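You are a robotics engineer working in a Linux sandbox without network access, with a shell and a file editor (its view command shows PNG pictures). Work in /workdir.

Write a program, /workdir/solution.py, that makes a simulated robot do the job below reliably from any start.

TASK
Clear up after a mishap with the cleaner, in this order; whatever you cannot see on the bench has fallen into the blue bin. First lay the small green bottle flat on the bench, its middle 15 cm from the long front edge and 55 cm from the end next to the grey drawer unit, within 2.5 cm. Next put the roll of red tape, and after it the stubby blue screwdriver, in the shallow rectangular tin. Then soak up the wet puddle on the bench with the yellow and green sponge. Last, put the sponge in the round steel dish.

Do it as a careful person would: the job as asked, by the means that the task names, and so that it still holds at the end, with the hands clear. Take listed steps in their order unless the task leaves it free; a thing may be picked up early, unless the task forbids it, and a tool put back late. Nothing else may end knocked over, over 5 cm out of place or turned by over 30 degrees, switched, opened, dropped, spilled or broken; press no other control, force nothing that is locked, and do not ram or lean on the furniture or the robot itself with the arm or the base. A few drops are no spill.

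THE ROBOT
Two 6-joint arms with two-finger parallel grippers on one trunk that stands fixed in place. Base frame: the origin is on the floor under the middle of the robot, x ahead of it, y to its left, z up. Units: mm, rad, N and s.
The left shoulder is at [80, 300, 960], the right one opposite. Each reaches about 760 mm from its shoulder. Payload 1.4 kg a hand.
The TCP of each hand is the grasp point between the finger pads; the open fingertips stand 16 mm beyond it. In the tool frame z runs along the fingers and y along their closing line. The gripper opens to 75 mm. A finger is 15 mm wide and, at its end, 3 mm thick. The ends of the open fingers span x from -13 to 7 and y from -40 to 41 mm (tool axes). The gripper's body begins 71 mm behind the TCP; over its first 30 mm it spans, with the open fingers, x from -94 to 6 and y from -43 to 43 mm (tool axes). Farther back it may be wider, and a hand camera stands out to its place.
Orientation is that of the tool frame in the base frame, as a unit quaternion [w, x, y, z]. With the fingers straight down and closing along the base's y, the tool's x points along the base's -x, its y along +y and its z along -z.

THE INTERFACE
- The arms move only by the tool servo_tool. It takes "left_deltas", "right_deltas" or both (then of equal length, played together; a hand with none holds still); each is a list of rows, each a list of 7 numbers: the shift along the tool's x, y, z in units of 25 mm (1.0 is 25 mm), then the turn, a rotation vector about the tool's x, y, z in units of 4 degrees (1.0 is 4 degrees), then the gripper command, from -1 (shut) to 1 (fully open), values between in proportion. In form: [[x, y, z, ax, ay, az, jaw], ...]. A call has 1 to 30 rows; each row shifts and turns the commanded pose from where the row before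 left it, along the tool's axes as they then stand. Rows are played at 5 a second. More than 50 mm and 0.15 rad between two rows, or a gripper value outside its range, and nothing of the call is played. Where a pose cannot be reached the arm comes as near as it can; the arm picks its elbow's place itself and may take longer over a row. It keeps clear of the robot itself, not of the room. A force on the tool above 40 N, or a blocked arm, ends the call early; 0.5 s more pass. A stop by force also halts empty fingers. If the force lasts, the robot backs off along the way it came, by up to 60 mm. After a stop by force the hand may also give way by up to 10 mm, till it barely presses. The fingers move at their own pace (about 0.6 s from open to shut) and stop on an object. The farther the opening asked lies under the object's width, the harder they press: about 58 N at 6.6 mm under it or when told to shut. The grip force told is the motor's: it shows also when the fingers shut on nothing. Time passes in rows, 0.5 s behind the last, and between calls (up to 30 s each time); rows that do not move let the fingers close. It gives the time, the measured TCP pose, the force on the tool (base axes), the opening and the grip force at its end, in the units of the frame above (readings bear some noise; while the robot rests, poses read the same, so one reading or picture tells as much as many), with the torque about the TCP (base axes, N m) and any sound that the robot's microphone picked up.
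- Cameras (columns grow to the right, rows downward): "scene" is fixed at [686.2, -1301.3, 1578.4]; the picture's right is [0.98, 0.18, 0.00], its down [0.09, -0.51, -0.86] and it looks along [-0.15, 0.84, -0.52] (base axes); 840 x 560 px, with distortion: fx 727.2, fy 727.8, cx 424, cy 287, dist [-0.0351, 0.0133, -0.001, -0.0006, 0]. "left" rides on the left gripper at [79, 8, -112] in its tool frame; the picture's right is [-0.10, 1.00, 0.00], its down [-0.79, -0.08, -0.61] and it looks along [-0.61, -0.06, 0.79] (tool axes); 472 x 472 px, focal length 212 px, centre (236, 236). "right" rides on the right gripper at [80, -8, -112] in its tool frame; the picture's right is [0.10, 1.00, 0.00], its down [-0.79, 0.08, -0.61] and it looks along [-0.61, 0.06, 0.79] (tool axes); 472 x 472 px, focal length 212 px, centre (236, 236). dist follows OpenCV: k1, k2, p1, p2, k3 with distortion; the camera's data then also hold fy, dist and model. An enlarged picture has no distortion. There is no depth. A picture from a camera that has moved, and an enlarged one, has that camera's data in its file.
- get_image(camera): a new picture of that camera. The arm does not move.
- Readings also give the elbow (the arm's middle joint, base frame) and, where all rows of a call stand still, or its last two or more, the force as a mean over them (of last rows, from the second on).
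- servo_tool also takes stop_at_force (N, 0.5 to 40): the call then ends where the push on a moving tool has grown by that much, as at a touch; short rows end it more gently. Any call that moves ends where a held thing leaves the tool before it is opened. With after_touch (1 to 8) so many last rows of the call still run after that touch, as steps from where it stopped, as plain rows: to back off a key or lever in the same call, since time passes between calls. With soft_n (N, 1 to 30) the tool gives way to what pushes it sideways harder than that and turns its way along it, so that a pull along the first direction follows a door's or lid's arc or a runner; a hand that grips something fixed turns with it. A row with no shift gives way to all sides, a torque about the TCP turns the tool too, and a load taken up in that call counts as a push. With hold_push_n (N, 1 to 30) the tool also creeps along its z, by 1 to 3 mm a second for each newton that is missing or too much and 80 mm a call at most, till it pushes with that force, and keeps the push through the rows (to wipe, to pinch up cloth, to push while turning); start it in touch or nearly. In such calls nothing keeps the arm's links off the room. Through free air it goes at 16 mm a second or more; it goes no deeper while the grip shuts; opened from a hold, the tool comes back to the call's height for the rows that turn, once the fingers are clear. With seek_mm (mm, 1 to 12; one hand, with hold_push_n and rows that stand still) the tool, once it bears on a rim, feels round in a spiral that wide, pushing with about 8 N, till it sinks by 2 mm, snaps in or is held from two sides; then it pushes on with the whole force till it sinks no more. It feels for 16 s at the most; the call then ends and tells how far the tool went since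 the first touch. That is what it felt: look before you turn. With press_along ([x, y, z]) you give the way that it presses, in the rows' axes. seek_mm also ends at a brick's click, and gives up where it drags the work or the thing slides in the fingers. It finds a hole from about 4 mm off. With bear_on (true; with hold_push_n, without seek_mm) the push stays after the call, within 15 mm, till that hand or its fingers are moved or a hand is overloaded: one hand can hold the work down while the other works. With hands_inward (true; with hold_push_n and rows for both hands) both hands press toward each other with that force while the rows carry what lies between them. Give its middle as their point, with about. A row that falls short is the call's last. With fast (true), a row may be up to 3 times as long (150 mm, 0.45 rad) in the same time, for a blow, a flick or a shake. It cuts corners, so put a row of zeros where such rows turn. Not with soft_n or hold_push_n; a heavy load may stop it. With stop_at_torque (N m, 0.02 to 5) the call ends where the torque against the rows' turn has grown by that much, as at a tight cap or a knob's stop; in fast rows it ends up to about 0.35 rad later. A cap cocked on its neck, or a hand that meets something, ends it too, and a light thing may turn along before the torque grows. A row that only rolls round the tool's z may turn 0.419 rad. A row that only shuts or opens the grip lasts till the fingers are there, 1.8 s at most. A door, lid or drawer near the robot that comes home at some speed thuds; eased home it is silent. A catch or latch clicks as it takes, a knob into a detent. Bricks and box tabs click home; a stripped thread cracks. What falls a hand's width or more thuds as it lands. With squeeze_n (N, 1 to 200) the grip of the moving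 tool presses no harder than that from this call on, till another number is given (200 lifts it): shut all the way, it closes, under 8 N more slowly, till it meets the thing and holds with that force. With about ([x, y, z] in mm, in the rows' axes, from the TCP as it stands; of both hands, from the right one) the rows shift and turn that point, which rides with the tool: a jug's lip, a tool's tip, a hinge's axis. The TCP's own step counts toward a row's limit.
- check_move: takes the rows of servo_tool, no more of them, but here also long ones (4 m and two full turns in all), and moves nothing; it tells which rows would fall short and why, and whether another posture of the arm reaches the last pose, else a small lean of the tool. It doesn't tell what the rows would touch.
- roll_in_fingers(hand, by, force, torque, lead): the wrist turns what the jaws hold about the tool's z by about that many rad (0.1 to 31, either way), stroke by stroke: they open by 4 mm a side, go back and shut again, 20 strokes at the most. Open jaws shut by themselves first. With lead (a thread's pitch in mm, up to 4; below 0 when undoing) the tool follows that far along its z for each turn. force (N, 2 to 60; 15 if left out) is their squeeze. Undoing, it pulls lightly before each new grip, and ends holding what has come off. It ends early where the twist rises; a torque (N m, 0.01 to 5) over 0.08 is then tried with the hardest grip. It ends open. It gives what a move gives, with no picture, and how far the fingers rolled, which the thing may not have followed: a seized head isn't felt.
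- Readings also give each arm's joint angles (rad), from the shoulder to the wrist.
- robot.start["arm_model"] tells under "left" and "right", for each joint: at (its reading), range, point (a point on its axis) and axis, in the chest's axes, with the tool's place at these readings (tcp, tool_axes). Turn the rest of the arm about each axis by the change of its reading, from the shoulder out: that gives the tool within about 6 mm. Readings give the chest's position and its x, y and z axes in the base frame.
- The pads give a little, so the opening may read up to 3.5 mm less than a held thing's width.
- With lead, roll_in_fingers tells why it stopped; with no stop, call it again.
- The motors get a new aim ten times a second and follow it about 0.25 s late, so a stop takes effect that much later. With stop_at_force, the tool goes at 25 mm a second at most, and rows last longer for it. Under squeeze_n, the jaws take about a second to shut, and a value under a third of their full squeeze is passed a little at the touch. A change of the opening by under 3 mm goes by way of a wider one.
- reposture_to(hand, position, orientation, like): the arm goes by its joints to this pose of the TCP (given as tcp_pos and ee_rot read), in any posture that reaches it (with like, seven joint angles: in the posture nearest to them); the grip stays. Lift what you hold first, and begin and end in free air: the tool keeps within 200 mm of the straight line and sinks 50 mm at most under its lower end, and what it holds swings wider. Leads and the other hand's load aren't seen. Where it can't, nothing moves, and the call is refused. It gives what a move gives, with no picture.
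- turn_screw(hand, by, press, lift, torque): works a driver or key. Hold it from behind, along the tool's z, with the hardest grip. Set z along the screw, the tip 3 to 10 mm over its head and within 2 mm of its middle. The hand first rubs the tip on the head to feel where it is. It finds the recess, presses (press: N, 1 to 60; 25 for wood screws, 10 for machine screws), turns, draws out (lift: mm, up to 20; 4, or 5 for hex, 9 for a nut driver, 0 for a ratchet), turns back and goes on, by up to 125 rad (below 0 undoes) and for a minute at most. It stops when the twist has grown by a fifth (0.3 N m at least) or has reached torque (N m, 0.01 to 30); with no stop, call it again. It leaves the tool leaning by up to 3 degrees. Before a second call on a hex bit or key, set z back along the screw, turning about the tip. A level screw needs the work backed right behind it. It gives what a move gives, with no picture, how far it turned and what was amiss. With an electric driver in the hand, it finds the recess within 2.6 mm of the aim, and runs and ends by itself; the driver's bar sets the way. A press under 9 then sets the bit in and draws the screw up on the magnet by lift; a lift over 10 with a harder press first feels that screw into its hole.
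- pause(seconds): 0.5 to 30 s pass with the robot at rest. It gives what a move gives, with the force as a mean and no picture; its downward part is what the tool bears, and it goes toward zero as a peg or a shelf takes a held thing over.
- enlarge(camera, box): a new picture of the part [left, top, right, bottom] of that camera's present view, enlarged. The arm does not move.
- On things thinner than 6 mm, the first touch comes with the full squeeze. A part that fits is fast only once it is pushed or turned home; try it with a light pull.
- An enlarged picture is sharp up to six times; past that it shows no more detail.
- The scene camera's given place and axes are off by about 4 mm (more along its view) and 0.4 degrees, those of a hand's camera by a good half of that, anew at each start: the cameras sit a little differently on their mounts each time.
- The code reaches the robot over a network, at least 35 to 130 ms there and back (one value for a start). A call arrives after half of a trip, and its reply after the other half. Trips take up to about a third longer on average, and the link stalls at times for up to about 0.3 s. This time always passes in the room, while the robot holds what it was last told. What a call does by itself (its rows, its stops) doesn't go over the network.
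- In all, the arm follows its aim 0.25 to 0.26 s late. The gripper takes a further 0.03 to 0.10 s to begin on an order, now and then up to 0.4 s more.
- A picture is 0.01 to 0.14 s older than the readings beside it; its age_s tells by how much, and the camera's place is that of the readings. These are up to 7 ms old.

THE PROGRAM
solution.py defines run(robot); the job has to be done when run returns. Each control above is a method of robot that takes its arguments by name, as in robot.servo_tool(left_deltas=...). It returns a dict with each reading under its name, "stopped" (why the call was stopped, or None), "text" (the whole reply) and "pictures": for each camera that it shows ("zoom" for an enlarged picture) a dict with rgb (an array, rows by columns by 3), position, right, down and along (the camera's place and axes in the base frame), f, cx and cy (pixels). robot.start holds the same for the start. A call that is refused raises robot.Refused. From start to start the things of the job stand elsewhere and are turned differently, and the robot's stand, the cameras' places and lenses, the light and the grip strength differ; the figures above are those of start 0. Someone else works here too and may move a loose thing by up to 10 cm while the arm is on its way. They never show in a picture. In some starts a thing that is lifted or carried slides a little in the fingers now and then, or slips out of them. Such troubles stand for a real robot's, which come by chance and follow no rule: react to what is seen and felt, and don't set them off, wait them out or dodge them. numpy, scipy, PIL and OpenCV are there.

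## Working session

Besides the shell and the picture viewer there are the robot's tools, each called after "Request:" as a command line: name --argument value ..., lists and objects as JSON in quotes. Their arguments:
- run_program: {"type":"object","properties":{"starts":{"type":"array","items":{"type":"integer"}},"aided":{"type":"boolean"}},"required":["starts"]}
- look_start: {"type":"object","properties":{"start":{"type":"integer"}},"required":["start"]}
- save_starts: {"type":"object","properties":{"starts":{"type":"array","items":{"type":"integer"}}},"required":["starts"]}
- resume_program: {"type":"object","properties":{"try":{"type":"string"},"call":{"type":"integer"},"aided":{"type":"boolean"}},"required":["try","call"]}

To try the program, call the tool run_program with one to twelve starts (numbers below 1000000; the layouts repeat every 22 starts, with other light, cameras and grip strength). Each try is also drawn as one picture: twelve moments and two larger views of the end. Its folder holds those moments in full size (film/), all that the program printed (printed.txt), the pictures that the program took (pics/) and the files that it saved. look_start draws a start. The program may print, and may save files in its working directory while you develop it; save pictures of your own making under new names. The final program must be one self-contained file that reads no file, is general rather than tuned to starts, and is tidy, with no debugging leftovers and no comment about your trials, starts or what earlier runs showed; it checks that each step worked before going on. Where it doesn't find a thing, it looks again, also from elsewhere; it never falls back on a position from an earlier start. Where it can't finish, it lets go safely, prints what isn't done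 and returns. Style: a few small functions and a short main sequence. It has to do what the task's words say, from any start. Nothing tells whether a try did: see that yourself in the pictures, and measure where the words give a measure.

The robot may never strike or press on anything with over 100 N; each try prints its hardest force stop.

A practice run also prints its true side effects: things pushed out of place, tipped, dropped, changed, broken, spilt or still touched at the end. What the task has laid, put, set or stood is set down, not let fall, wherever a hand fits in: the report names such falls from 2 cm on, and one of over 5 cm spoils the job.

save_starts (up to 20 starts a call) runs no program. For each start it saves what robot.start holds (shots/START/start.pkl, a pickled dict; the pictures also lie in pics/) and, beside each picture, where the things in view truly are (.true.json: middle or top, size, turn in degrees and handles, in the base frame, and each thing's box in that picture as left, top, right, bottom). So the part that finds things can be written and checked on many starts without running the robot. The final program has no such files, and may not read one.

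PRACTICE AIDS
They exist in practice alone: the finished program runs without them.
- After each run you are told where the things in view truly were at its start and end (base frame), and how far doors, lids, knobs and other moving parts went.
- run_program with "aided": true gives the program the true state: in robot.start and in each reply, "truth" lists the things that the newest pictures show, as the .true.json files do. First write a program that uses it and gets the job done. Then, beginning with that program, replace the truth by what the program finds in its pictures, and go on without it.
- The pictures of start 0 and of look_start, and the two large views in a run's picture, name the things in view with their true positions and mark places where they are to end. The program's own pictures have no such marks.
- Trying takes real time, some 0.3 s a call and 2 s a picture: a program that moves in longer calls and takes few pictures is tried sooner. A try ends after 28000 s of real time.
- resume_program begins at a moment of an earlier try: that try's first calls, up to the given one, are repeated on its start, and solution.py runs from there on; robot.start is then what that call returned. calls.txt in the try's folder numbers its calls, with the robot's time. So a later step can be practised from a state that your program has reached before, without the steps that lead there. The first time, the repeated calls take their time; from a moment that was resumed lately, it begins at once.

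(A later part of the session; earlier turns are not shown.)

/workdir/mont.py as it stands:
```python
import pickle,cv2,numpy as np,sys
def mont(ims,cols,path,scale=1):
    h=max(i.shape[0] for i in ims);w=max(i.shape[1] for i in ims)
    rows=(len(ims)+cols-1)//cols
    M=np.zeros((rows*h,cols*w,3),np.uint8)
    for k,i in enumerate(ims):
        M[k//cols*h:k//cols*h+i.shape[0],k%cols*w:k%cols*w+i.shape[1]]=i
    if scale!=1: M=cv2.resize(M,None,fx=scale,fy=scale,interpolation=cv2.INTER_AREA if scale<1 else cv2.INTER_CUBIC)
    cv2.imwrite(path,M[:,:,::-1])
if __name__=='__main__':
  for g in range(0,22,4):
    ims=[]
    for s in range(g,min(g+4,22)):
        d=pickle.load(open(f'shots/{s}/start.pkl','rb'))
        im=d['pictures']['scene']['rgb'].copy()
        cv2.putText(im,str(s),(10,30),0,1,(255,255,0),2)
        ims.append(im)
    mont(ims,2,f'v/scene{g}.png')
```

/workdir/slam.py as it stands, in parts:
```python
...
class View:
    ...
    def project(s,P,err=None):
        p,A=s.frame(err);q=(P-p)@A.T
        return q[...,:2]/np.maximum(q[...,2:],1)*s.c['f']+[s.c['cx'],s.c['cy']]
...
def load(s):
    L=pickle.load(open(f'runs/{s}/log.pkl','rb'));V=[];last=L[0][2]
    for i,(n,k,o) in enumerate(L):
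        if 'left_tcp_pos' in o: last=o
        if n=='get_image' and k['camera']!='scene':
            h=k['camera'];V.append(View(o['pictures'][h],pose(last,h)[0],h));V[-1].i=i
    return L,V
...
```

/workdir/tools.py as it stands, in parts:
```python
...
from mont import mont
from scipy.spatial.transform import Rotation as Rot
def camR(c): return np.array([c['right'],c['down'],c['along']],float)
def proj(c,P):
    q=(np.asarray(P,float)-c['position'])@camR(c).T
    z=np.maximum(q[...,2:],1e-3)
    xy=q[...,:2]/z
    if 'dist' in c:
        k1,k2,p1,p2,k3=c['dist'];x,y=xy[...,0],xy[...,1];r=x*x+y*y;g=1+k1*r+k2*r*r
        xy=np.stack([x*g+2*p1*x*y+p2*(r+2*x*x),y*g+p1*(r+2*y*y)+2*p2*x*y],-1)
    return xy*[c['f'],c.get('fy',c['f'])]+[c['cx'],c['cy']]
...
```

View /workdir/v/a.png

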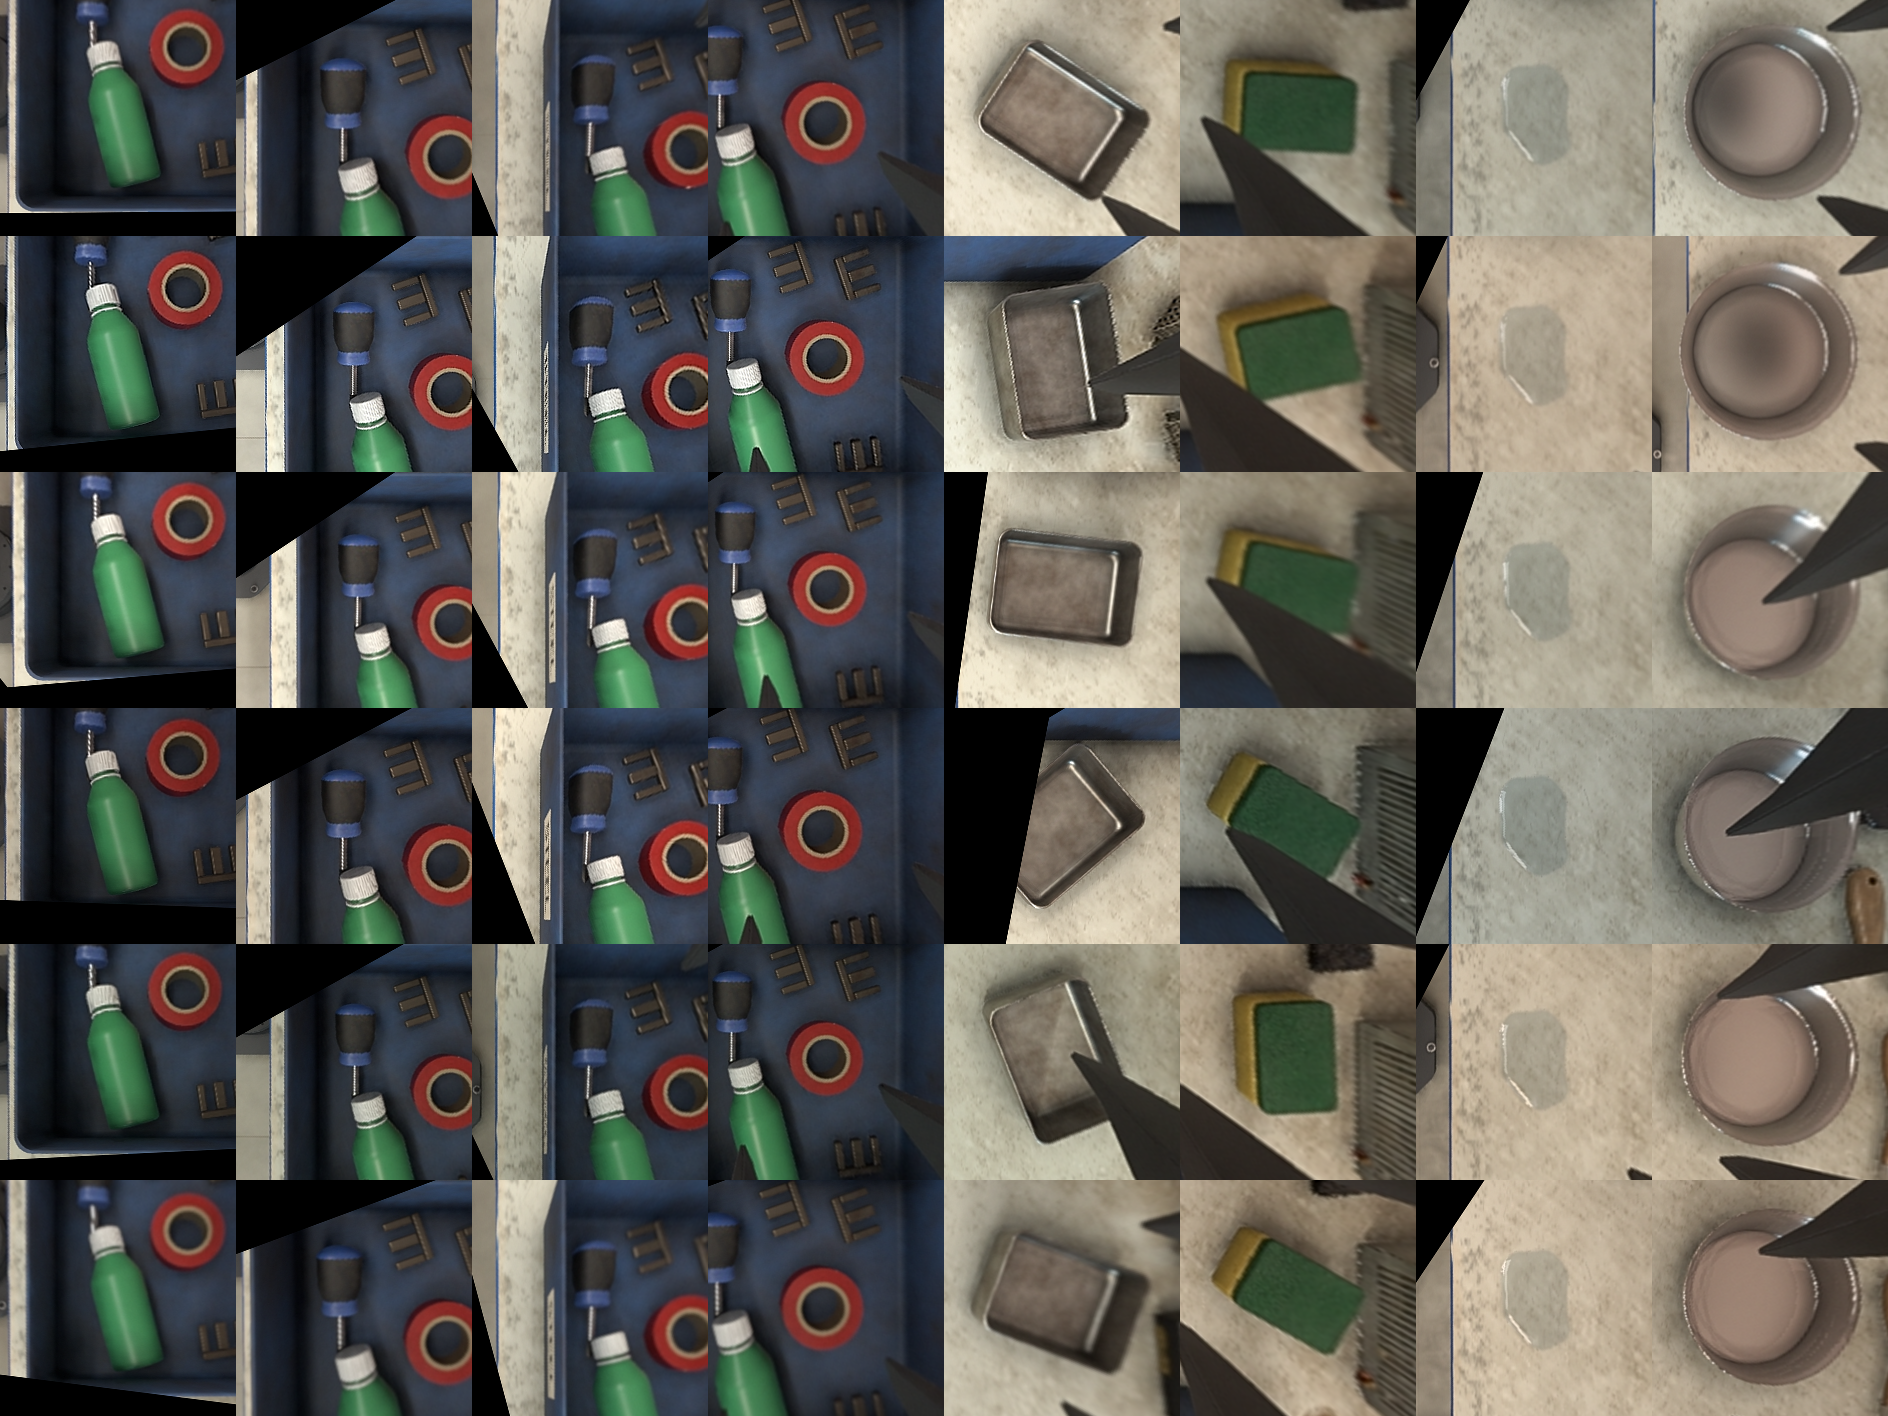

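```bash
cd /workdir; python3 - <<'E'
from slam import *
ims=[]
def getV(s):
    D,T=pickle.load(open(f'v/c_004_start{s}.pkl','rb'));T={t['name']:t for t in T}
    V={}
    for h,i,c,tcp,err in D: V[i]=View(c,tcp,h);V[i].err=err
    return V,T
def crop(v,c,z,yaw,half,res):
    g=np.arange(-half,half,res)+res/2;U,W=np.meshgrid(g,-g);a=np.radians(yaw)
    X=c[0]+U*np.cos(a)-W*np.sin(a);Y=c[1]+U*np.sin(a)+W*np.cos(a)
    uv=(v.project(np.dstack([X,Y,X*0+z]))-.5).astype(np.float32)
    return cv2.remap(v.rgb,uv,None,cv2.INTER_CUBIC)
V,T=getV(7)
for n,i,z,yaw in [('cleaner bottle',14,786,104),('stubby screwdriver',8,780,90),('insulating tape',8,783,0),('cleaner tin',23,792,41)]:
    if n=='cleaner tin': V,T=getV(6);yaw=173
    im=crop(V[i],T[n]['centre'],z,yaw,70,.3)
    im=(255*(im/255.)**.7).astype(np.uint8)
    for k in range(0,141,10):
        p=int(k/.3)
        for q in range(0,141,10): cv2.circle(im,(p,int(q/.3)),2 if k==70 or q==70 else 1,(255,255,0),-1)
    ims.append(im)
mont(ims,4,'v/a.png')
np.set_printoptions(precision=2,suppress=True)
for s in [1,4,6,7,9,16]:
    V,T=getV(s);B=np.array(T['steel bin']['centre'],float)
    def col(i,P):
        u=V[i].project(np.array(P,float)).astype(int);return V[i].rgb[u[1]-1:u[1]+2,u[0]-1:u[0]+2].reshape(-1,3).mean(0)
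    def ref(i):
        p=V[i].rgb[:300].reshape(-1,3).astype(float);g=p.mean(1);k=(g>np.percentile(g,80))&(g<np.percentile(g,95));return np.median(p[k],0)
    B[2]=0;r=ref(4);l=ref(25)
    f=lambda c,r:(lambda q:np.r_[np.log(q[0]/q[1]),np.log(q[2]/q[1]),q.mean()])((c+3)/r)
    print(s,'ref',ref(2),r,ref(8),l,ref(31))
    print('  bottle',f(col(4,B+[-33,-60,807]),r),'tape',f(col(4,B+[21,37,783]),r),'grip',f(col(4,B+[-55,62,795]),r),'collar',f(col(4,B+[-57,36,790]),r),'floor',f(col(4,B+[30,-40,764]),r),'cap',f(col(4,B+[-49,1,799]),r))
    print('  sponge',f(col(25,np.array(T['sponge']['centre'])+[10,10,16]),l),'puddle',f(col(25,B+[-69,300,760]),l),'beside',f(col(25,B+[-69,360,760]),l),'dish',f(col(31,np.array(T['screw dish']['centre'])+[-20,-20,-20]),l),'tin',f(col(21,np.array(T['cleaner tin']['centre'])+[0,0,-14]),ref(21)))
E
```

```text
1 ref [229. 219. 195.] [193. 183. 164.] [189. 177. 158.] [170. 166. 150.] [192. 187. 168.]
  bottle [-0.63 -0.29  0.6 ] tape [ 1.21 -0.04  0.39] grip [0.01 0.02 0.29] collar [-0.26  0.53  0.44] floor [-0.23  0.35  0.41] cap [-0.02  0.07  1.16]
  sponge [-0.49 -0.3   0.34] puddle [-0.03  0.02  0.93] beside [0.   0.01 1.07] dish [0.06 0.02 0.67] tin [ 0.08 -0.02  0.59]
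4 ref [251. 248. 227.] [197. 192. 174.] [212. 207. 189.] [190. 174. 151.] [201. 184. 161.]
  bottle [-0.64 -0.3   0.64] tape [1.08 0.05 0.43] grip [0.01 0.06 0.3 ] collar [-0.24  0.5   0.58] floor [-0.2   0.34  0.42] cap [-0.02  0.07  1.24]
  sponge [-0.43 -0.25  0.36] puddle [-0.04  0.02  0.94] beside [-0.01  0.01  1.1 ] dish [0.04 0.04 0.66] tin [ 0.09 -0.02  0.49]
6 ref [221. 211. 187.] [210. 199. 176.] [204. 194. 174.] [184. 178. 159.] [194. 187. 167.]
  bottle [-0.61 -0.28  0.65] tape [ 1.24 -0.03  0.42] grip [0.02 0.04 0.31] collar [-0.24  0.52  0.55] floor [-0.24  0.37  0.43] cap [-0.03  0.07  1.22]
  sponge [-0.47 -0.29  0.34] puddle [-0.04  0.02  0.88] beside [0.   0.   1.04] dish [0.1  0.01 0.78] tin [ 0.07 -0.01  0.56]
7 ref [211. 199. 175.] [217. 204. 180.] [177. 166. 146.] [166. 166. 154.] [165. 165. 152.]
  bottle [-0.66 -0.31  0.58] tape [ 1.24 -0.03  0.4 ] grip [0.02 0.06 0.27] collar [-0.27  0.54  0.5 ] floor [-0.21  0.35  0.42] cap [-0.03  0.07  1.19]
  sponge [-0.49 -0.28  0.34] puddle [-0.04  0.02  0.9 ] beside [-0.    0.    1.06] dish [0.1  0.01 0.75] tin [ 0.05 -0.01  0.55]
9 ref [183. 180. 158.] [172. 169. 148.] [161. 157. 138.] [195. 180. 156.] [199. 183. 159.]
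  bottle [-0.67 -0.32  0.58] tape [ 1.15 -0.11  0.39] grip [0.02 0.05 0.27] collar [-0.26  0.56  0.41] floor [-0.22  0.35  0.4 ] cap [-0.02  0.07  1.15]
  sponge [-0.5  -0.29  0.33] puddle [-0.03  0.02  0.92] beside [-0.    0.01  1.07] dish [0.08 0.02 0.79] tin [ 0.06 -0.01  0.66]
16 ref [204. 196. 175.] [200. 193. 172.] [165. 156. 139.] [202. 186. 162.] [188. 173. 151.]
  bottle [-0.6  -0.29  0.58] tape [1.21 0.04 0.4 ] grip [0.01 0.04 0.28] collar [-0.21  0.5   0.55] floor [-0.21  0.35  0.39] cap [-0.02  0.07  1.14]
  sponge [-0.49 -0.3   0.32] puddle [-0.04  0.02  0.93] beside [-0.    0.01  1.05] dish [0.09 0.01 0.74] tin [ 0.09 -0.03  0.54]
```

View /workdir/v/a.png

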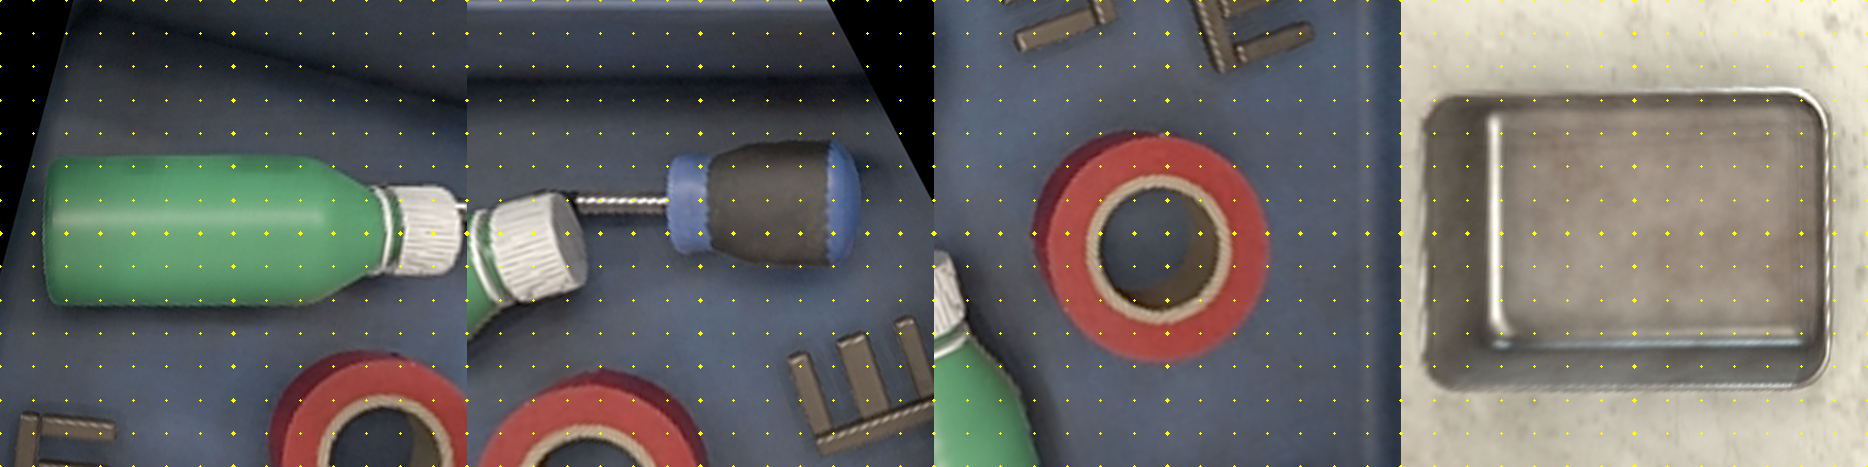

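```bash
cd /workdir; cat > p1_see.py <<'E'
"""Clear the bench: lay the bottle down, tin the tape and the screwdriver, wipe the puddle.

The arms' readings are some degrees off, so every hand picture is first tied to the earlier
ones by the speckle of the bench top. Things are then found by matching their outlines in
top-down views, and grips are chosen for reach and clearance. Units: mm and degrees.
"""
from dataclasses import dataclass

import cv2
import numpy as np
from scipy.optimize import least_squares
from scipy.spatial.transform import Rotation

BENCH_Z = 760.0
GOAL_FROM_FRONT, GOAL_FROM_END = 150.0, 550.0


# ---------------------------------------------------------------- the things

def ring(radius, z, n=24):
    a = np.linspace(0, 2 * np.pi, n, endpoint=False)
    return np.c_[radius * np.cos(a), radius * np.sin(a), np.full(n, z)]


def oblong(length, width, corner, z):
    arc = ring(corner, z) @ turn(7.5).T
    return arc + np.sign(arc) * [length / 2 - corner, width / 2 - corner, 0]


def rod(height, *sections):
    """Points of a round body that lies along x, from its (x, radius) sections."""
    return np.vstack([ring(r, x)[:, ::-1] + [0, 0, height] for x, r in sections])


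def turn(yaw):
    return Rotation.from_euler("z", yaw, degrees=True).as_matrix()


@dataclass(eq=False)
class Thing:
    name: str
    parts: list           # (colour, corners of a convex part), painted in this order
    level: float          # height above its support of the plane in which it is matched
    symmetry: int         # it looks the same after this turn; 0 if round
    pose: tuple = None    # (place of its foot, yaw) when last seen

    def placed(self, points, pose=None):
        foot, yaw = pose or self.pose
        return points @ turn(yaw).T + foot

    @property
    def corners(self):
        return np.vstack([points for _, points in self.parts])


BIN = Thing("blue bin", [("blue", np.r_[oblong(240, 200, 12, 85), oblong(240, 200, 12, 3)])], 85, 180)
TIN = Thing("tin", [("steel", np.r_[oblong(125, 92, 12, 32), oblong(123, 90, 12, 3)]),
                    ("rim", oblong(124, 91, 12, 32))], 32, 180)
DISH = Thing("dish", [("steel", np.r_[ring(74, 42), ring(60, 2)]), ("rim", ring(74, 42, 48))], 42, 0)
BOTTLE = Thing("bottle", [("green", rod(22, (-56, 22), (20, 22), (42, 12))),
                          ("white", rod(22, (44, 13), (60, 13)))], 22, 360)
TAPE = Thing("tape", [("red", np.r_[ring(31, 0), ring(31, 19)]), (None, ring(21, 19))], 19, 0)
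DRIVER = Thing("screwdriver", [("edge", rod(16.5, (31, 4), (71, 4))),
                               ("cobalt", rod(16.5, (-24, 8), (-15, 16))),
                               ("cobalt", rod(16.5, (20, 13.5), (31, 13.5))),
                               ("black", rod(16.5, (-14, 17), (2, 17.5), (19, 13.5)))], 16.5, 360)
SPONGE = Thing("sponge", [("foam", np.r_[oblong(90, 60, 6, 0), oblong(90, 60, 6, 32)])], 32, 180)


def inside(vessel, xy):
    outline = vessel.placed(vessel.corners)[:, :2].astype(np.float32)
    return cv2.pointPolygonTest(cv2.convexHull(outline), tuple(map(float, xy[:2])), False) > 0


def support_z(xy):
    """Height of the bench, or of the floor of the vessel that stands at xy."""
    for vessel, floor in ((BIN, 4), (TIN, 2), (DISH, 2)):
        if vessel.pose and inside(vessel, xy):
            return BENCH_Z + floor
    return BENCH_Z


# ---------------------------------------------------------------- pictures

def ramp(value, off, on):
    return np.clip((value - off) / (on - off), 0, 1)


def colour_maps(rgb, bench):
    """How well each pixel fits each named colour (0 to 1), judged against the bench's colour."""
    r, g, b = np.log((cv2.GaussianBlur(rgb, (0, 0), 0.7) + 3) / bench).transpose(2, 0, 1)
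    light, rg, bg = (r + g + b) / 3, r - g, b - g
    plain = ramp(np.maximum(abs(rg), abs(bg)), 0.24, 0.15)
    green = ramp(-rg, 0.17, 0.33) * ramp(-bg, 0.04, 0.16)
    yellow = ramp(-bg, 0.3, 0.5) * ramp(rg, 0.42, 0.3)
    edge = ramp(np.hypot(cv2.Sobel(light, -1, 1, 0), cv2.Sobel(light, -1, 0, 1)), 0.15, 0.6)
    return {"green": green, "foam": np.maximum(green, yellow), "edge": edge, "rim": edge,
            "red": ramp(rg, 0.45, 0.8) * ramp(bg, -0.4, -0.25),
            "blue": ramp(b - r, 0.12, 0.3) * ramp(bg, 0.03, 0.12),
            "cobalt": ramp(bg, 0.38, 0.5),
            "white": ramp(light, -0.6, -0.3) * ramp(bg, 0.0, 0.05) * plain,
            "black": ramp(light, -0.85, -1.1) * plain,
            "steel": ramp(light, -0.1, -0.45) * ramp(light, -2.0, -1.5) * plain,
            "bench": ramp(light, -0.7, -0.5) * plain, "light": light, "cool": b - r}


def grid(centre, half, step, z):
    """A square of points at height z; columns run along x, rows along y."""
    ticks = np.arange(-round(half / step), round(half / step) + 1) * step
    x, y = np.meshgrid(ticks + centre[0], ticks + centre[1])
    return np.dstack([x, y, np.full_like(x, z)])


class View:
    """A hand picture, and the error (shift, turn about the TCP) of the pose read with it."""

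    def __init__(self, picture, tcp, in_the_way, error):
        self.picture, self.tcp, self.error = picture, tcp, error
        self.axes = np.array([picture["right"], picture["down"], picture["along"]])
        self.centre = np.array([picture["cx"], picture["cy"]]) - 0.5
        rgb = picture["rgb"].astype(np.float32)
        self.free = np.ones(rgb.shape[:2], np.float32)
        for body in in_the_way:
            outline = self.project(body, np.zeros(6)).clip(-3000, 3000).astype(np.int32)
            cv2.fillConvexPoly(self.free, cv2.convexHull(outline), 0)
        self.free = cv2.erode(self.free, np.ones((9, 9)))
        pixels = rgb[self.free > 0]
        low, high = np.percentile(pixels.min(1), [80, 97])
        bench = np.median(pixels[(pixels.min(1) >= low) & (pixels.min(1) <= high)], 0)
        self.maps = colour_maps(rgb, bench)
        self.find_marks()

    def frame(self, error=None):
        error = self.error if error is None else error
        twist = cv2.Rodrigues(np.radians(error[3:]))[0]
        return self.tcp + error[:3] + twist @ (self.picture["position"] - self.tcp), self.axes @ twist.T

    def project(self, points, error=None):
        eye, axes = self.frame(error)
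        q = (points - eye) @ axes.T
        return q[..., :2] / np.maximum(q[..., 2:], 1) * self.picture["f"] + self.centre

    def on_bench(self, pixels, error=None):
        eye, axes = self.frame(error)
        rays = np.c_[(pixels - self.centre) / self.picture["f"], np.ones(len(pixels))] @ axes
        return eye + rays * (BENCH_Z - eye[2]) / np.minimum(rays[:, 2:], -0.01)

    def top_down(self, points, *colours):
        """Which of the points are in plain sight, and the named colour maps there."""
        pixels = self.project(points).astype(np.float32)
        images = [self.free] + [self.maps[c] for c in colours]
        return [cv2.remap(image, pixels, None, cv2.INTER_LINEAR) for image in images]

    def find_marks(self, step=1.5):
        """SIFT features of the bench's speckle, taken from a top-down view."""
        eye, _ = self.frame()
        half = min(2.2 * (eye[2] - BENCH_Z), 480)
        points = grid(eye, half, step, BENCH_Z)
        free, bench, light = self.top_down(points, "bench", "light")
        usable = (free * bench > 0.9) & (np.linalg.norm(points[..., :2] - eye[:2], axis=2) < half)
        usable = cv2.erode(usable.astype(np.uint8), np.ones((5, 5)))
        speckle = np.clip(128 + 900 * usable * (light - local_mean(light, usable, 10 / step)), 0, 255)
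        sift = cv2.SIFT_create(1500, contrastThreshold=0.02)
        keys = list({k.pt: k for k in sift.detect(speckle.astype(np.uint8), usable)}.values())
        for key in keys:
            key.angle = 0
        keys, self.descriptors = sift.compute(speckle.astype(np.uint8), keys)
        self.marks = self.project(np.array([(*k.pt, 0) for k in keys]).reshape(-1, 3) * step + points[0, 0])


def local_mean(image, weight, sigma):
    weight = weight.astype(np.float32)
    return cv2.GaussianBlur(image * weight, (0, 0), sigma) / (cv2.GaussianBlur(weight, (0, 0), sigma) + 1e-4)


def common_marks(a, b, most=50):
    """Pixels of the same bench marks in two views; None if they share too few."""
    if min(len(a.marks), len(b.marks)) < 12:
        return None
    at_a, at_b = a.on_bench(a.marks)[:, :2], b.on_bench(b.marks)[:, :2]
    near = (cdist(at_a, at_b) < 70).astype(np.uint8)
    rivals = cv2.BFMatcher().knnMatch(a.descriptors, b.descriptors, 2, mask=near)
    pairs = np.array([(m[0].queryIdx, m[0].trainIdx) for m in rivals
                      if len(m) == 2 and m[0].distance < 0.8 * m[1].distance])
    if len(pairs) < 12:
        return None
    _, fits = cv2.findHomography(at_a[pairs[:, 0]], at_b[pairs[:, 1]], cv2.RANSAC, 2.0)
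    if fits is None or fits.sum() < 12:
        return None
    pairs = np.random.default_rng(0).permutation(pairs[fits.ravel() > 0])[:most]
    return a.marks[pairs[:, 0]], b.marks[pairs[:, 1]]


def align(views, fixed, shift_sd, turn_sd):
    """Adjust the errors of views till their bench marks agree, also with the fixed views."""
    links = [(a, b, common_marks(a, b)) for i, b in enumerate(views) for a in fixed + views[:i]
             if np.linalg.norm(a.tcp - b.tcp) < 400]
    links = [link for link in links if link[2]]
    expected = np.array([view.error for view in views])

    def misfit(change):
        change = change.reshape(-1, 6)
        for view, error in zip(views, expected + change):
            view.error = error
        gaps = [(b.project(a.on_bench(in_a)) - in_b).ravel() for a, b, (in_a, in_b) in links]
        return np.concatenate([(change / np.repeat([shift_sd, turn_sd], 3)).ravel()]
                              + [gap / (1 + gap ** 2) ** 0.25 for gap in gaps])

    misfit(least_squares(misfit, np.zeros(expected.size), max_nfev=20).x)
    return links


# ---------------------------------------------------------------- finding things

def template(thing, pose, eye, step):
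    """Weights for each colour: plus along the inside of the outline seen from eye, minus outside."""
    middle = pose[0] + [0, 0, thing.level]
    outlines = []
    for colour, points in thing.parts:
        rays = thing.placed(points, pose) - eye
        flat = eye + rays * (middle[2] - eye[2]) / np.minimum(rays[:, 2:], -20) - middle
        outlines.append((colour, flat[:, :2].clip(-250, 250) / step))
    half = int(max(abs(outline).max() for _, outline in outlines) + 8 / step)
    masks = {colour: np.zeros((2 * half + 1,) * 2, np.uint8) for colour, _ in outlines if colour}
    for colour, outline in outlines:
        hull = cv2.convexHull(((outline + half) * 16).astype(np.int32))
        if colour == "rim":
            cv2.polylines(masks[colour], [hull], True, 1, max(1, round(2 / step)), shift=4)
        else:
            for name, mask in masks.items():
                cv2.fillConvexPoly(mask, hull, int(name == colour), shift=4)
    weights = []
    for mask in masks.values():
        inner = (mask > 0) & (cv2.distanceTransform(mask, cv2.DIST_L2, 3) <= 9 / step)
        outer = (mask == 0) & (cv2.distanceTransform(1 - mask, cv2.DIST_L2, 3) <= 6.5 / step)
        weights.append(inner / max(inner.sum(), 1) - outer / outer.sum())
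    return np.dstack(weights).astype(np.float32) / (2 * len(weights))


def best_match(view, thing, centre, radius, yaws, step):
    """Score (up to 1) and pose of the best match within radius of centre."""
    foot = np.array([centre[0], centre[1], BENCH_Z if thing in (BIN, TIN, DISH) else support_z(centre)])
    stencils = [template(thing, (foot, yaw), view.frame()[0], step) for yaw in yaws]
    margin, reach = max(len(s) for s in stencils) // 2, round(radius / step)
    points = grid(foot, (margin + reach) * step, step, foot[2] + thing.level)
    free, *maps = view.top_down(points, *dict.fromkeys(colour for colour, _ in thing.parts if colour))
    votes = np.dstack([free * (2 * m - 1) for m in maps])
    results = []
    for yaw, stencil in zip(yaws, stencils):
        cut = slice(margin - len(stencil) // 2, len(votes) - margin + len(stencil) // 2)
        _, score, _, at = cv2.minMaxLoc(cv2.matchTemplate(votes[cut, cut], stencil, cv2.TM_CCORR))
        results.append((score, (foot + np.append(np.array(at) - reach, 0) * step, yaw)))
    return max(results, key=lambda result: result[0])


def match(view, thing, centre, radius):
    """Coarse to fine search for a thing in one view."""
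    spread = np.arange(-3, 4) if thing.symmetry else np.zeros(1)
    score, (foot, yaw) = best_match(view, thing, centre, radius, range(0, thing.symmetry or 1, 10), 3)
    for radius, yaw_step, step in ((30, 5, 2), (6, 1.5, 1)):
        score, (foot, yaw) = best_match(view, thing, foot, radius, yaw + yaw_step * spread, step)
    return score, (foot, yaw)
E
sed -i 's/^from scipy.spatial.transform import Rotation/from scipy.spatial.distance import cdist\nfrom scipy.spatial.transform import Rotation/' p1_see.py
cat > t1.py <<'E'
import sys,pickle,time
from p1_see import *
import p1_see as S
from tools import mont
def pose(r,h):
    q=r[h+'_ee_rot']; return np.array(r[h+'_tcp_pos'],float),Rotation.from_quat([q[1],q[2],q[3],q[0]])
def hand_shapes(o):
    f=np.array([[3,0,17],[-5,0,17],[0,4,17],[8,28,-58],[8,0,-60],[-70,0,-62],[-70,22,-62]])+[0,o/2,0]
    return [f,f*[1,-1,1],np.array([[x,y,z] for x in(-94,6) for y in(-65,65) for z in(-62,-140)])]
NAMES={'steel bin':BIN,'cleaner tin':TIN,'screw dish':DISH,'cleaner bottle':BOTTLE,'insulating tape':TAPE,'stubby screwdriver':DRIVER,'sponge':SPONGE}
def truth(T):
    out={}
    for t in T:
        th=NAMES.get(t['name'])
        if not th: continue
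        c=np.array(t['centre'],float);yaw=t.get('yaw',0)
        if th is SPONGE:
            k=np.array(t['corners'])[:,:2];e=max([k[1]-k[0],k[2]-k[1]],key=np.linalg.norm);yaw=np.degrees(np.arctan2(e[1],e[0]))
        if th is BOTTLE: yaw-=90
        if th is DRIVER: c=c-turn(yaw)[:,0]*24
        out[th]=(c,yaw)
    return out
if __name__=='__main__':
  for s in sys.argv[1:]:
    L=pickle.load(open(f'runs/{s}/log.pkl','rb'));V={};last=L[0][2];TT=truth(L[0][2]['truth']);t0=time.time()
    raw={}
    for i,(n,k,o) in enumerate(L):
        if 'left_tcp_pos' in o: last=o
        if n=='get_image':
            h=k['camera'];p,R=pose(last,h);raw[i]=(h,o['pictures'][h],p,[R.apply(b)+p for b in hand_shapes(last[h+'_opening'])])
    sv=[2,4,16,21,25,31,33]
    for i in sv: V[i]=View(*raw[i][1:],np.zeros(6))
    align([V[i] for i in sv],[],5,3)
    for i in raw:
        if i in sv: continue
        prev=V[max(j for j in V if j<i and raw[j][0]==raw[i][0])];d=np.linalg.norm(prev.tcp-raw[i][2])
        V[i]=View(*raw[i][1:],prev.error.copy());near=sorted([V[j] for j in V if j!=i],key=lambda v:np.linalg.norm(v.tcp-V[i].tcp))[:4]
        align([V[i]],near,1+.025*d,.25+.008*d)
    print(s,'t',round(time.time()-t0,1))
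    BIN.pose=None
    for th,idx in [(BIN,[2,4,6,8,12,25]),(TAPE,[4,6,8,10,12,14]),(BOTTLE,[4,6,8,10,12,14]),(DRIVER,[4,6,8,10,12,14]),(TIN,[2,21,23]),(SPONGE,[16,25,27,29]),(DISH,[25,31,33])]:
        out=[];t0=time.time()
        for i in idx:
            v=V[i];c=v.on_bench(np.array([[236,150.]]))[0]
            sc,(f,yaw)=match(v,th,c,300)
            if th is BIN and i==4: BIN.pose=(f,yaw)
            sy=th.symmetry or 1;dy=(yaw-TT[th][1]+sy/2)%sy-sy/2
            out.append('%d:%.2f(%.0f,%.0f,%.0f)'%(i,sc,*(f-TT[th][0])[:2],dy))
        print(' ',th.name[:6],' '.join(out),'t%.1f'%((time.time()-t0)/len(idx)))
E
export OMP_NUM_THREADS=1 OPENBLAS_NUM_THREADS=1; (python3 t1.py 004_start1 004_start4 004_start6 > v/o1.txt &  python3 t1.py 004_start7 004_start9 004_start16 > v/o2.txt; wait); cat v/o1.txt v/o2.txt
```

```text
Traceback (most recent call last):
  File "/workdir/t1.py", line 32, in <module>
    for i in sv: V[i]=View(*raw[i][1:],np.zeros(6))
                      ~~~~^^^^^^^^^^^^^^^^^^^^^^^^^
  File "/workdir/p1_see.py", line 132, in __init__
    self.find_marks()
    ~~~~~~~~~~~~~~~^^
  File "/workdir/p1_see.py", line 163, in find_marks
    speckle = np.clip(128 + 900 * usable * (light - local_mean(light, usable, 10 / step)), 0, 255)
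                            ~~~~^~~~~~~~
OverflowError: Python integer 900 out of bounds for uint8
Traceback (most recent call last):
  File "/workdir/t1.py", line 32, in <module>
    for i in sv: V[i]=View(*raw[i][1:],np.zeros(6))
                      ~~~~^^^^^^^^^^^^^^^^^^^^^^^^^
  File "/workdir/p1_see.py", line 132, in __init__
    self.find_marks()
    ~~~~~~~~~~~~~~~^^
  File "/workdir/p1_see.py", line 163, in find_marks
    speckle = np.clip(128 + 900 * usable * (light - local_mean(light, usable, 10 / step)), 0, 255)
                            ~~~~^~~~~~~~
OverflowError: Python integer 900 out of bounds for uint8
```

```bash
cd /workdir; sed -i 's/128 + 900 \* usable/128 + 900.0 * usable/' p1_see.py
export OMP_NUM_THREADS=1 OPENBLAS_NUM_THREADS=1; (python3 t1.py 004_start1 004_start4 004_start6 > v/o1.txt &  python3 t1.py 004_start7 004_start9 004_start16 > v/o2.txt; wait); cat v/o1.txt v/o2.txt
```

```text
004_start1 t 9.3
  blue b 2:0.52(3,1,0) 4:0.69(2,-0,0) 6:0.68(2,1,0) 8:0.33(-16,8,0) 12:0.62(2,1,0) 25:0.14(38,57,-72) t0.1
  tape 4:0.86(2,1,0) 6:0.87(3,0,0) 8:0.61(-2,-5,0) 10:0.89(3,1,0) 12:0.87(2,1,0) 14:0.87(1,0,0) t0.0
  bottle 4:0.81(2,1,1) 6:0.69(2,-3,-0) 8:0.59(-7,-10,2) 10:0.80(2,1,1) 12:0.77(0,1,-0) 14:0.75(0,0,1) t0.3
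  screwd 4:0.51(1,3,-3) 6:0.56(2,2,0) 8:0.60(-11,1,0) 10:0.52(2,4,-4) 12:0.40(1,4,-2) 14:0.30(16,5,-18) t0.4
  tin 2:0.26(-182,5,-56) 21:0.35(2,-4,-1) 23:0.19(-172,-47,-56) t0.2
  sponge 16:0.79(2,2,-0) 25:0.73(2,3,-0) 27:0.87(2,3,0) 29:0.39(2,3,2) t0.1
  dish 25:0.20(1,-4,0) 31:0.33(2,4,0) 33:0.16(-3,8,0) t0.0
004_start4 t 8.1
  blue b 2:0.56(0,-3,0) 4:0.69(1,-3,0) 6:0.70(0,-2,0) 8:0.51(1,-2,0) 12:0.52(2,-2,0) 25:0.16(22,56,-88) t0.1
  tape 4:0.87(1,-3,0) 6:0.86(1,-2,0) 8:0.89(1,-3,0) 10:0.89(1,-3,0) 12:0.88(1,-3,0) 14:0.91(1,-2,0) t0.0
  bottle 4:0.82(0,-2,1) 6:0.66(1,-6,1) 8:0.64(1,-8,-0) 10:0.71(0,-2,1) 12:0.76(1,-4,1) 14:0.76(-1,-3,-0) t0.2
  screwd 4:0.51(-1,-0,-2) 6:0.56(0,-2,0) 8:0.56(-0,-2,0) 10:0.52(0,1,-2) 12:0.40(-0,0,-2) 14:0.31(16,4,-18) t0.4
  tin 2:0.22(-247,58,-8) 21:0.26(2,-4,2) 23:0.20(-55,10,82) t0.1
  sponge 16:0.83(2,-1,-2) 25:0.68(2,1,-1) 27:0.85(1,1,1) 29:0.21(-9,-17,89) t0.0
  dish 25:0.17(3,-8,0) 31:0.37(0,1,0) 33:0.08(-36,330,0) t0.0
004_start6 t 7.9
  blue b 2:0.55(7,2,0) 4:0.61(5,2,0) 6:0.60(5,1,2) 8:0.48(6,-0,0) 12:0.52(4,1,0) 25:0.16(8,80,-2) t0.1
  tape 4:0.85(5,2,0) 6:0.85(5,1,0) 8:0.86(5,1,0) 10:0.86(5,2,0) 12:0.83(4,2,0) 14:0.77(2,8,0) t0.0
  bottle 4:0.79(5,2,1) 6:0.63(7,-3,1) 8:0.60(6,-3,1) 10:0.67(6,3,1) 12:0.77(4,2,1) 14:0.67(-5,11,-0) t0.3
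  screwd 4:0.46(4,3,-2) 6:0.54(5,1,0) 8:0.53(4,1,2) 10:0.50(5,9,-2) 12:0.41(4,7,-2) 14:0.27(-3,29,-2) t0.4
  tin 2:0.50(6,2,0) 21:0.41(6,2,-1) 23:0.38(6,1,0) t0.2
  sponge 16:0.86(4,1,0) 25:0.46(5,1,-2) 27:0.80(3,2,-0) 29:0.37(4,1,0) t0.1
  dish 25:0.15(2,-2,0) 31:0.25(2,-1,0) 33:0.30(1,-1,0) t0.0
004_start7 t 8.9
  blue b 2:0.63(1,0,0) 4:0.60(0,1,0) 6:0.63(-0,0,0) 8:0.51(0,1,0) 12:0.51(-1,-0,0) 25:0.16(2,78,-4) t0.1
  tape 4:0.87(-1,1,0) 6:0.86(-0,0,0) 8:0.87(0,-0,0) 10:0.88(-1,1,0) 12:0.86(-1,1,0) 14:0.67(-3,7,0) t0.0
  bottle 4:0.81(-1,2,1) 6:0.66(-0,-3,1) 8:0.60(0,-4,-0) 10:0.63(-2,2,-0) 12:0.75(-1,1,-0) 14:0.63(-10,10,1) t0.3
  screwd 4:0.50(-2,2,-2) 6:0.55(-0,1,-2) 8:0.54(-1,1,0) 10:0.47(0,9,-5) 12:0.40(-1,4,0) 14:0.33(-6,19,-6) t0.4
  tin 2:0.44(-1,1,-1) 21:0.25(-2,-0,-1) 23:0.26(-2,1,-1) t0.2
  sponge 16:0.86(-1,1,-0) 25:0.58(0,1,-0) 27:0.87(-1,1,-0) 29:0.69(-0,1,-0) t0.1
  dish 25:0.13(0,-1,0) 31:0.14(2,2,0) 33:0.21(1,0,0) t0.0
004_start9 t 8.5
  blue b 2:0.50(2,2,0) 4:0.66(1,2,0) 6:0.63(1,2,0) 8:0.46(2,0,0) 12:0.54(1,2,0) 25:0.18(3,57,2) t0.1
  tape 4:0.86(-0,2,0) 6:0.85(1,2,0) 8:0.86(1,1,0) 10:0.88(1,2,0) 12:0.86(-0,2,0) 14:0.86(-0,2,0) t0.0
  bottle 4:0.81(1,2,1) 6:0.68(0,1,-0) 8:0.62(2,-3,1) 10:0.80(1,3,1) 12:0.76(-1,2,-0) 14:0.75(-2,3,-0) t0.3
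  screwd 4:0.51(-0,4,-2) 6:0.55(0,2,0) 8:0.55(1,1,0) 10:0.53(-0,3,-2) 12:0.41(-0,4,-2) 14:0.32(-1,5,-2) t0.4
  tin 2:0.42(-1,3,-0) 21:0.31(-0,2,2) 23:0.27(-7,13,-0) t0.2
  sponge 16:0.71(0,2,0) 25:0.82(-0,3,-1) 27:0.75(0,3,-1) 29:0.21(1,2,-1) t0.0
  dish 25:0.20(-5,-7,0) 31:0.29(0,1,0) 33:0.20(-8,5,0) t0.0
004_start16 t 7.8
  blue b 2:0.61(5,-2,0) 4:0.62(5,-2,0) 6:0.59(4,-2,0) 8:0.30(-14,3,0) 12:0.64(3,-1,0) 25:0.20(6,49,0) t0.1
  tape 4:0.84(5,-2,0) 6:0.86(4,-3,0) 8:0.62(-1,-9,0) 10:0.88(4,-0,0) 12:0.84(4,0,0) 14:0.86(3,-2,0) t0.0
  bottle 4:0.83(5,-2,1) 6:0.68(4,-6,1) 8:0.61(-4,-18,4) 10:0.84(4,-0,-0) 12:0.81(3,0,1) 14:0.78(3,-2,1) t0.3
  screwd 4:0.51(3,-0,-2) 6:0.56(3,-2,0) 8:0.58(-10,-5,0) 10:0.50(4,2,-3) 12:0.40(2,7,-2) 14:0.36(2,2,-2) t0.4
  tin 2:0.27(-235,48,-69) 21:0.29(6,-5,-0) 23:0.27(6,-5,-0) t0.2
  sponge 16:0.69(4,0,-0) 25:0.85(4,0,-1) 27:0.86(3,0,-1) 29:0.24(3,0,-1) t0.0
  dish 25:0.16(3,0,0) 31:0.21(3,0,0) 33:0.27(2,0,0) t0.0
```

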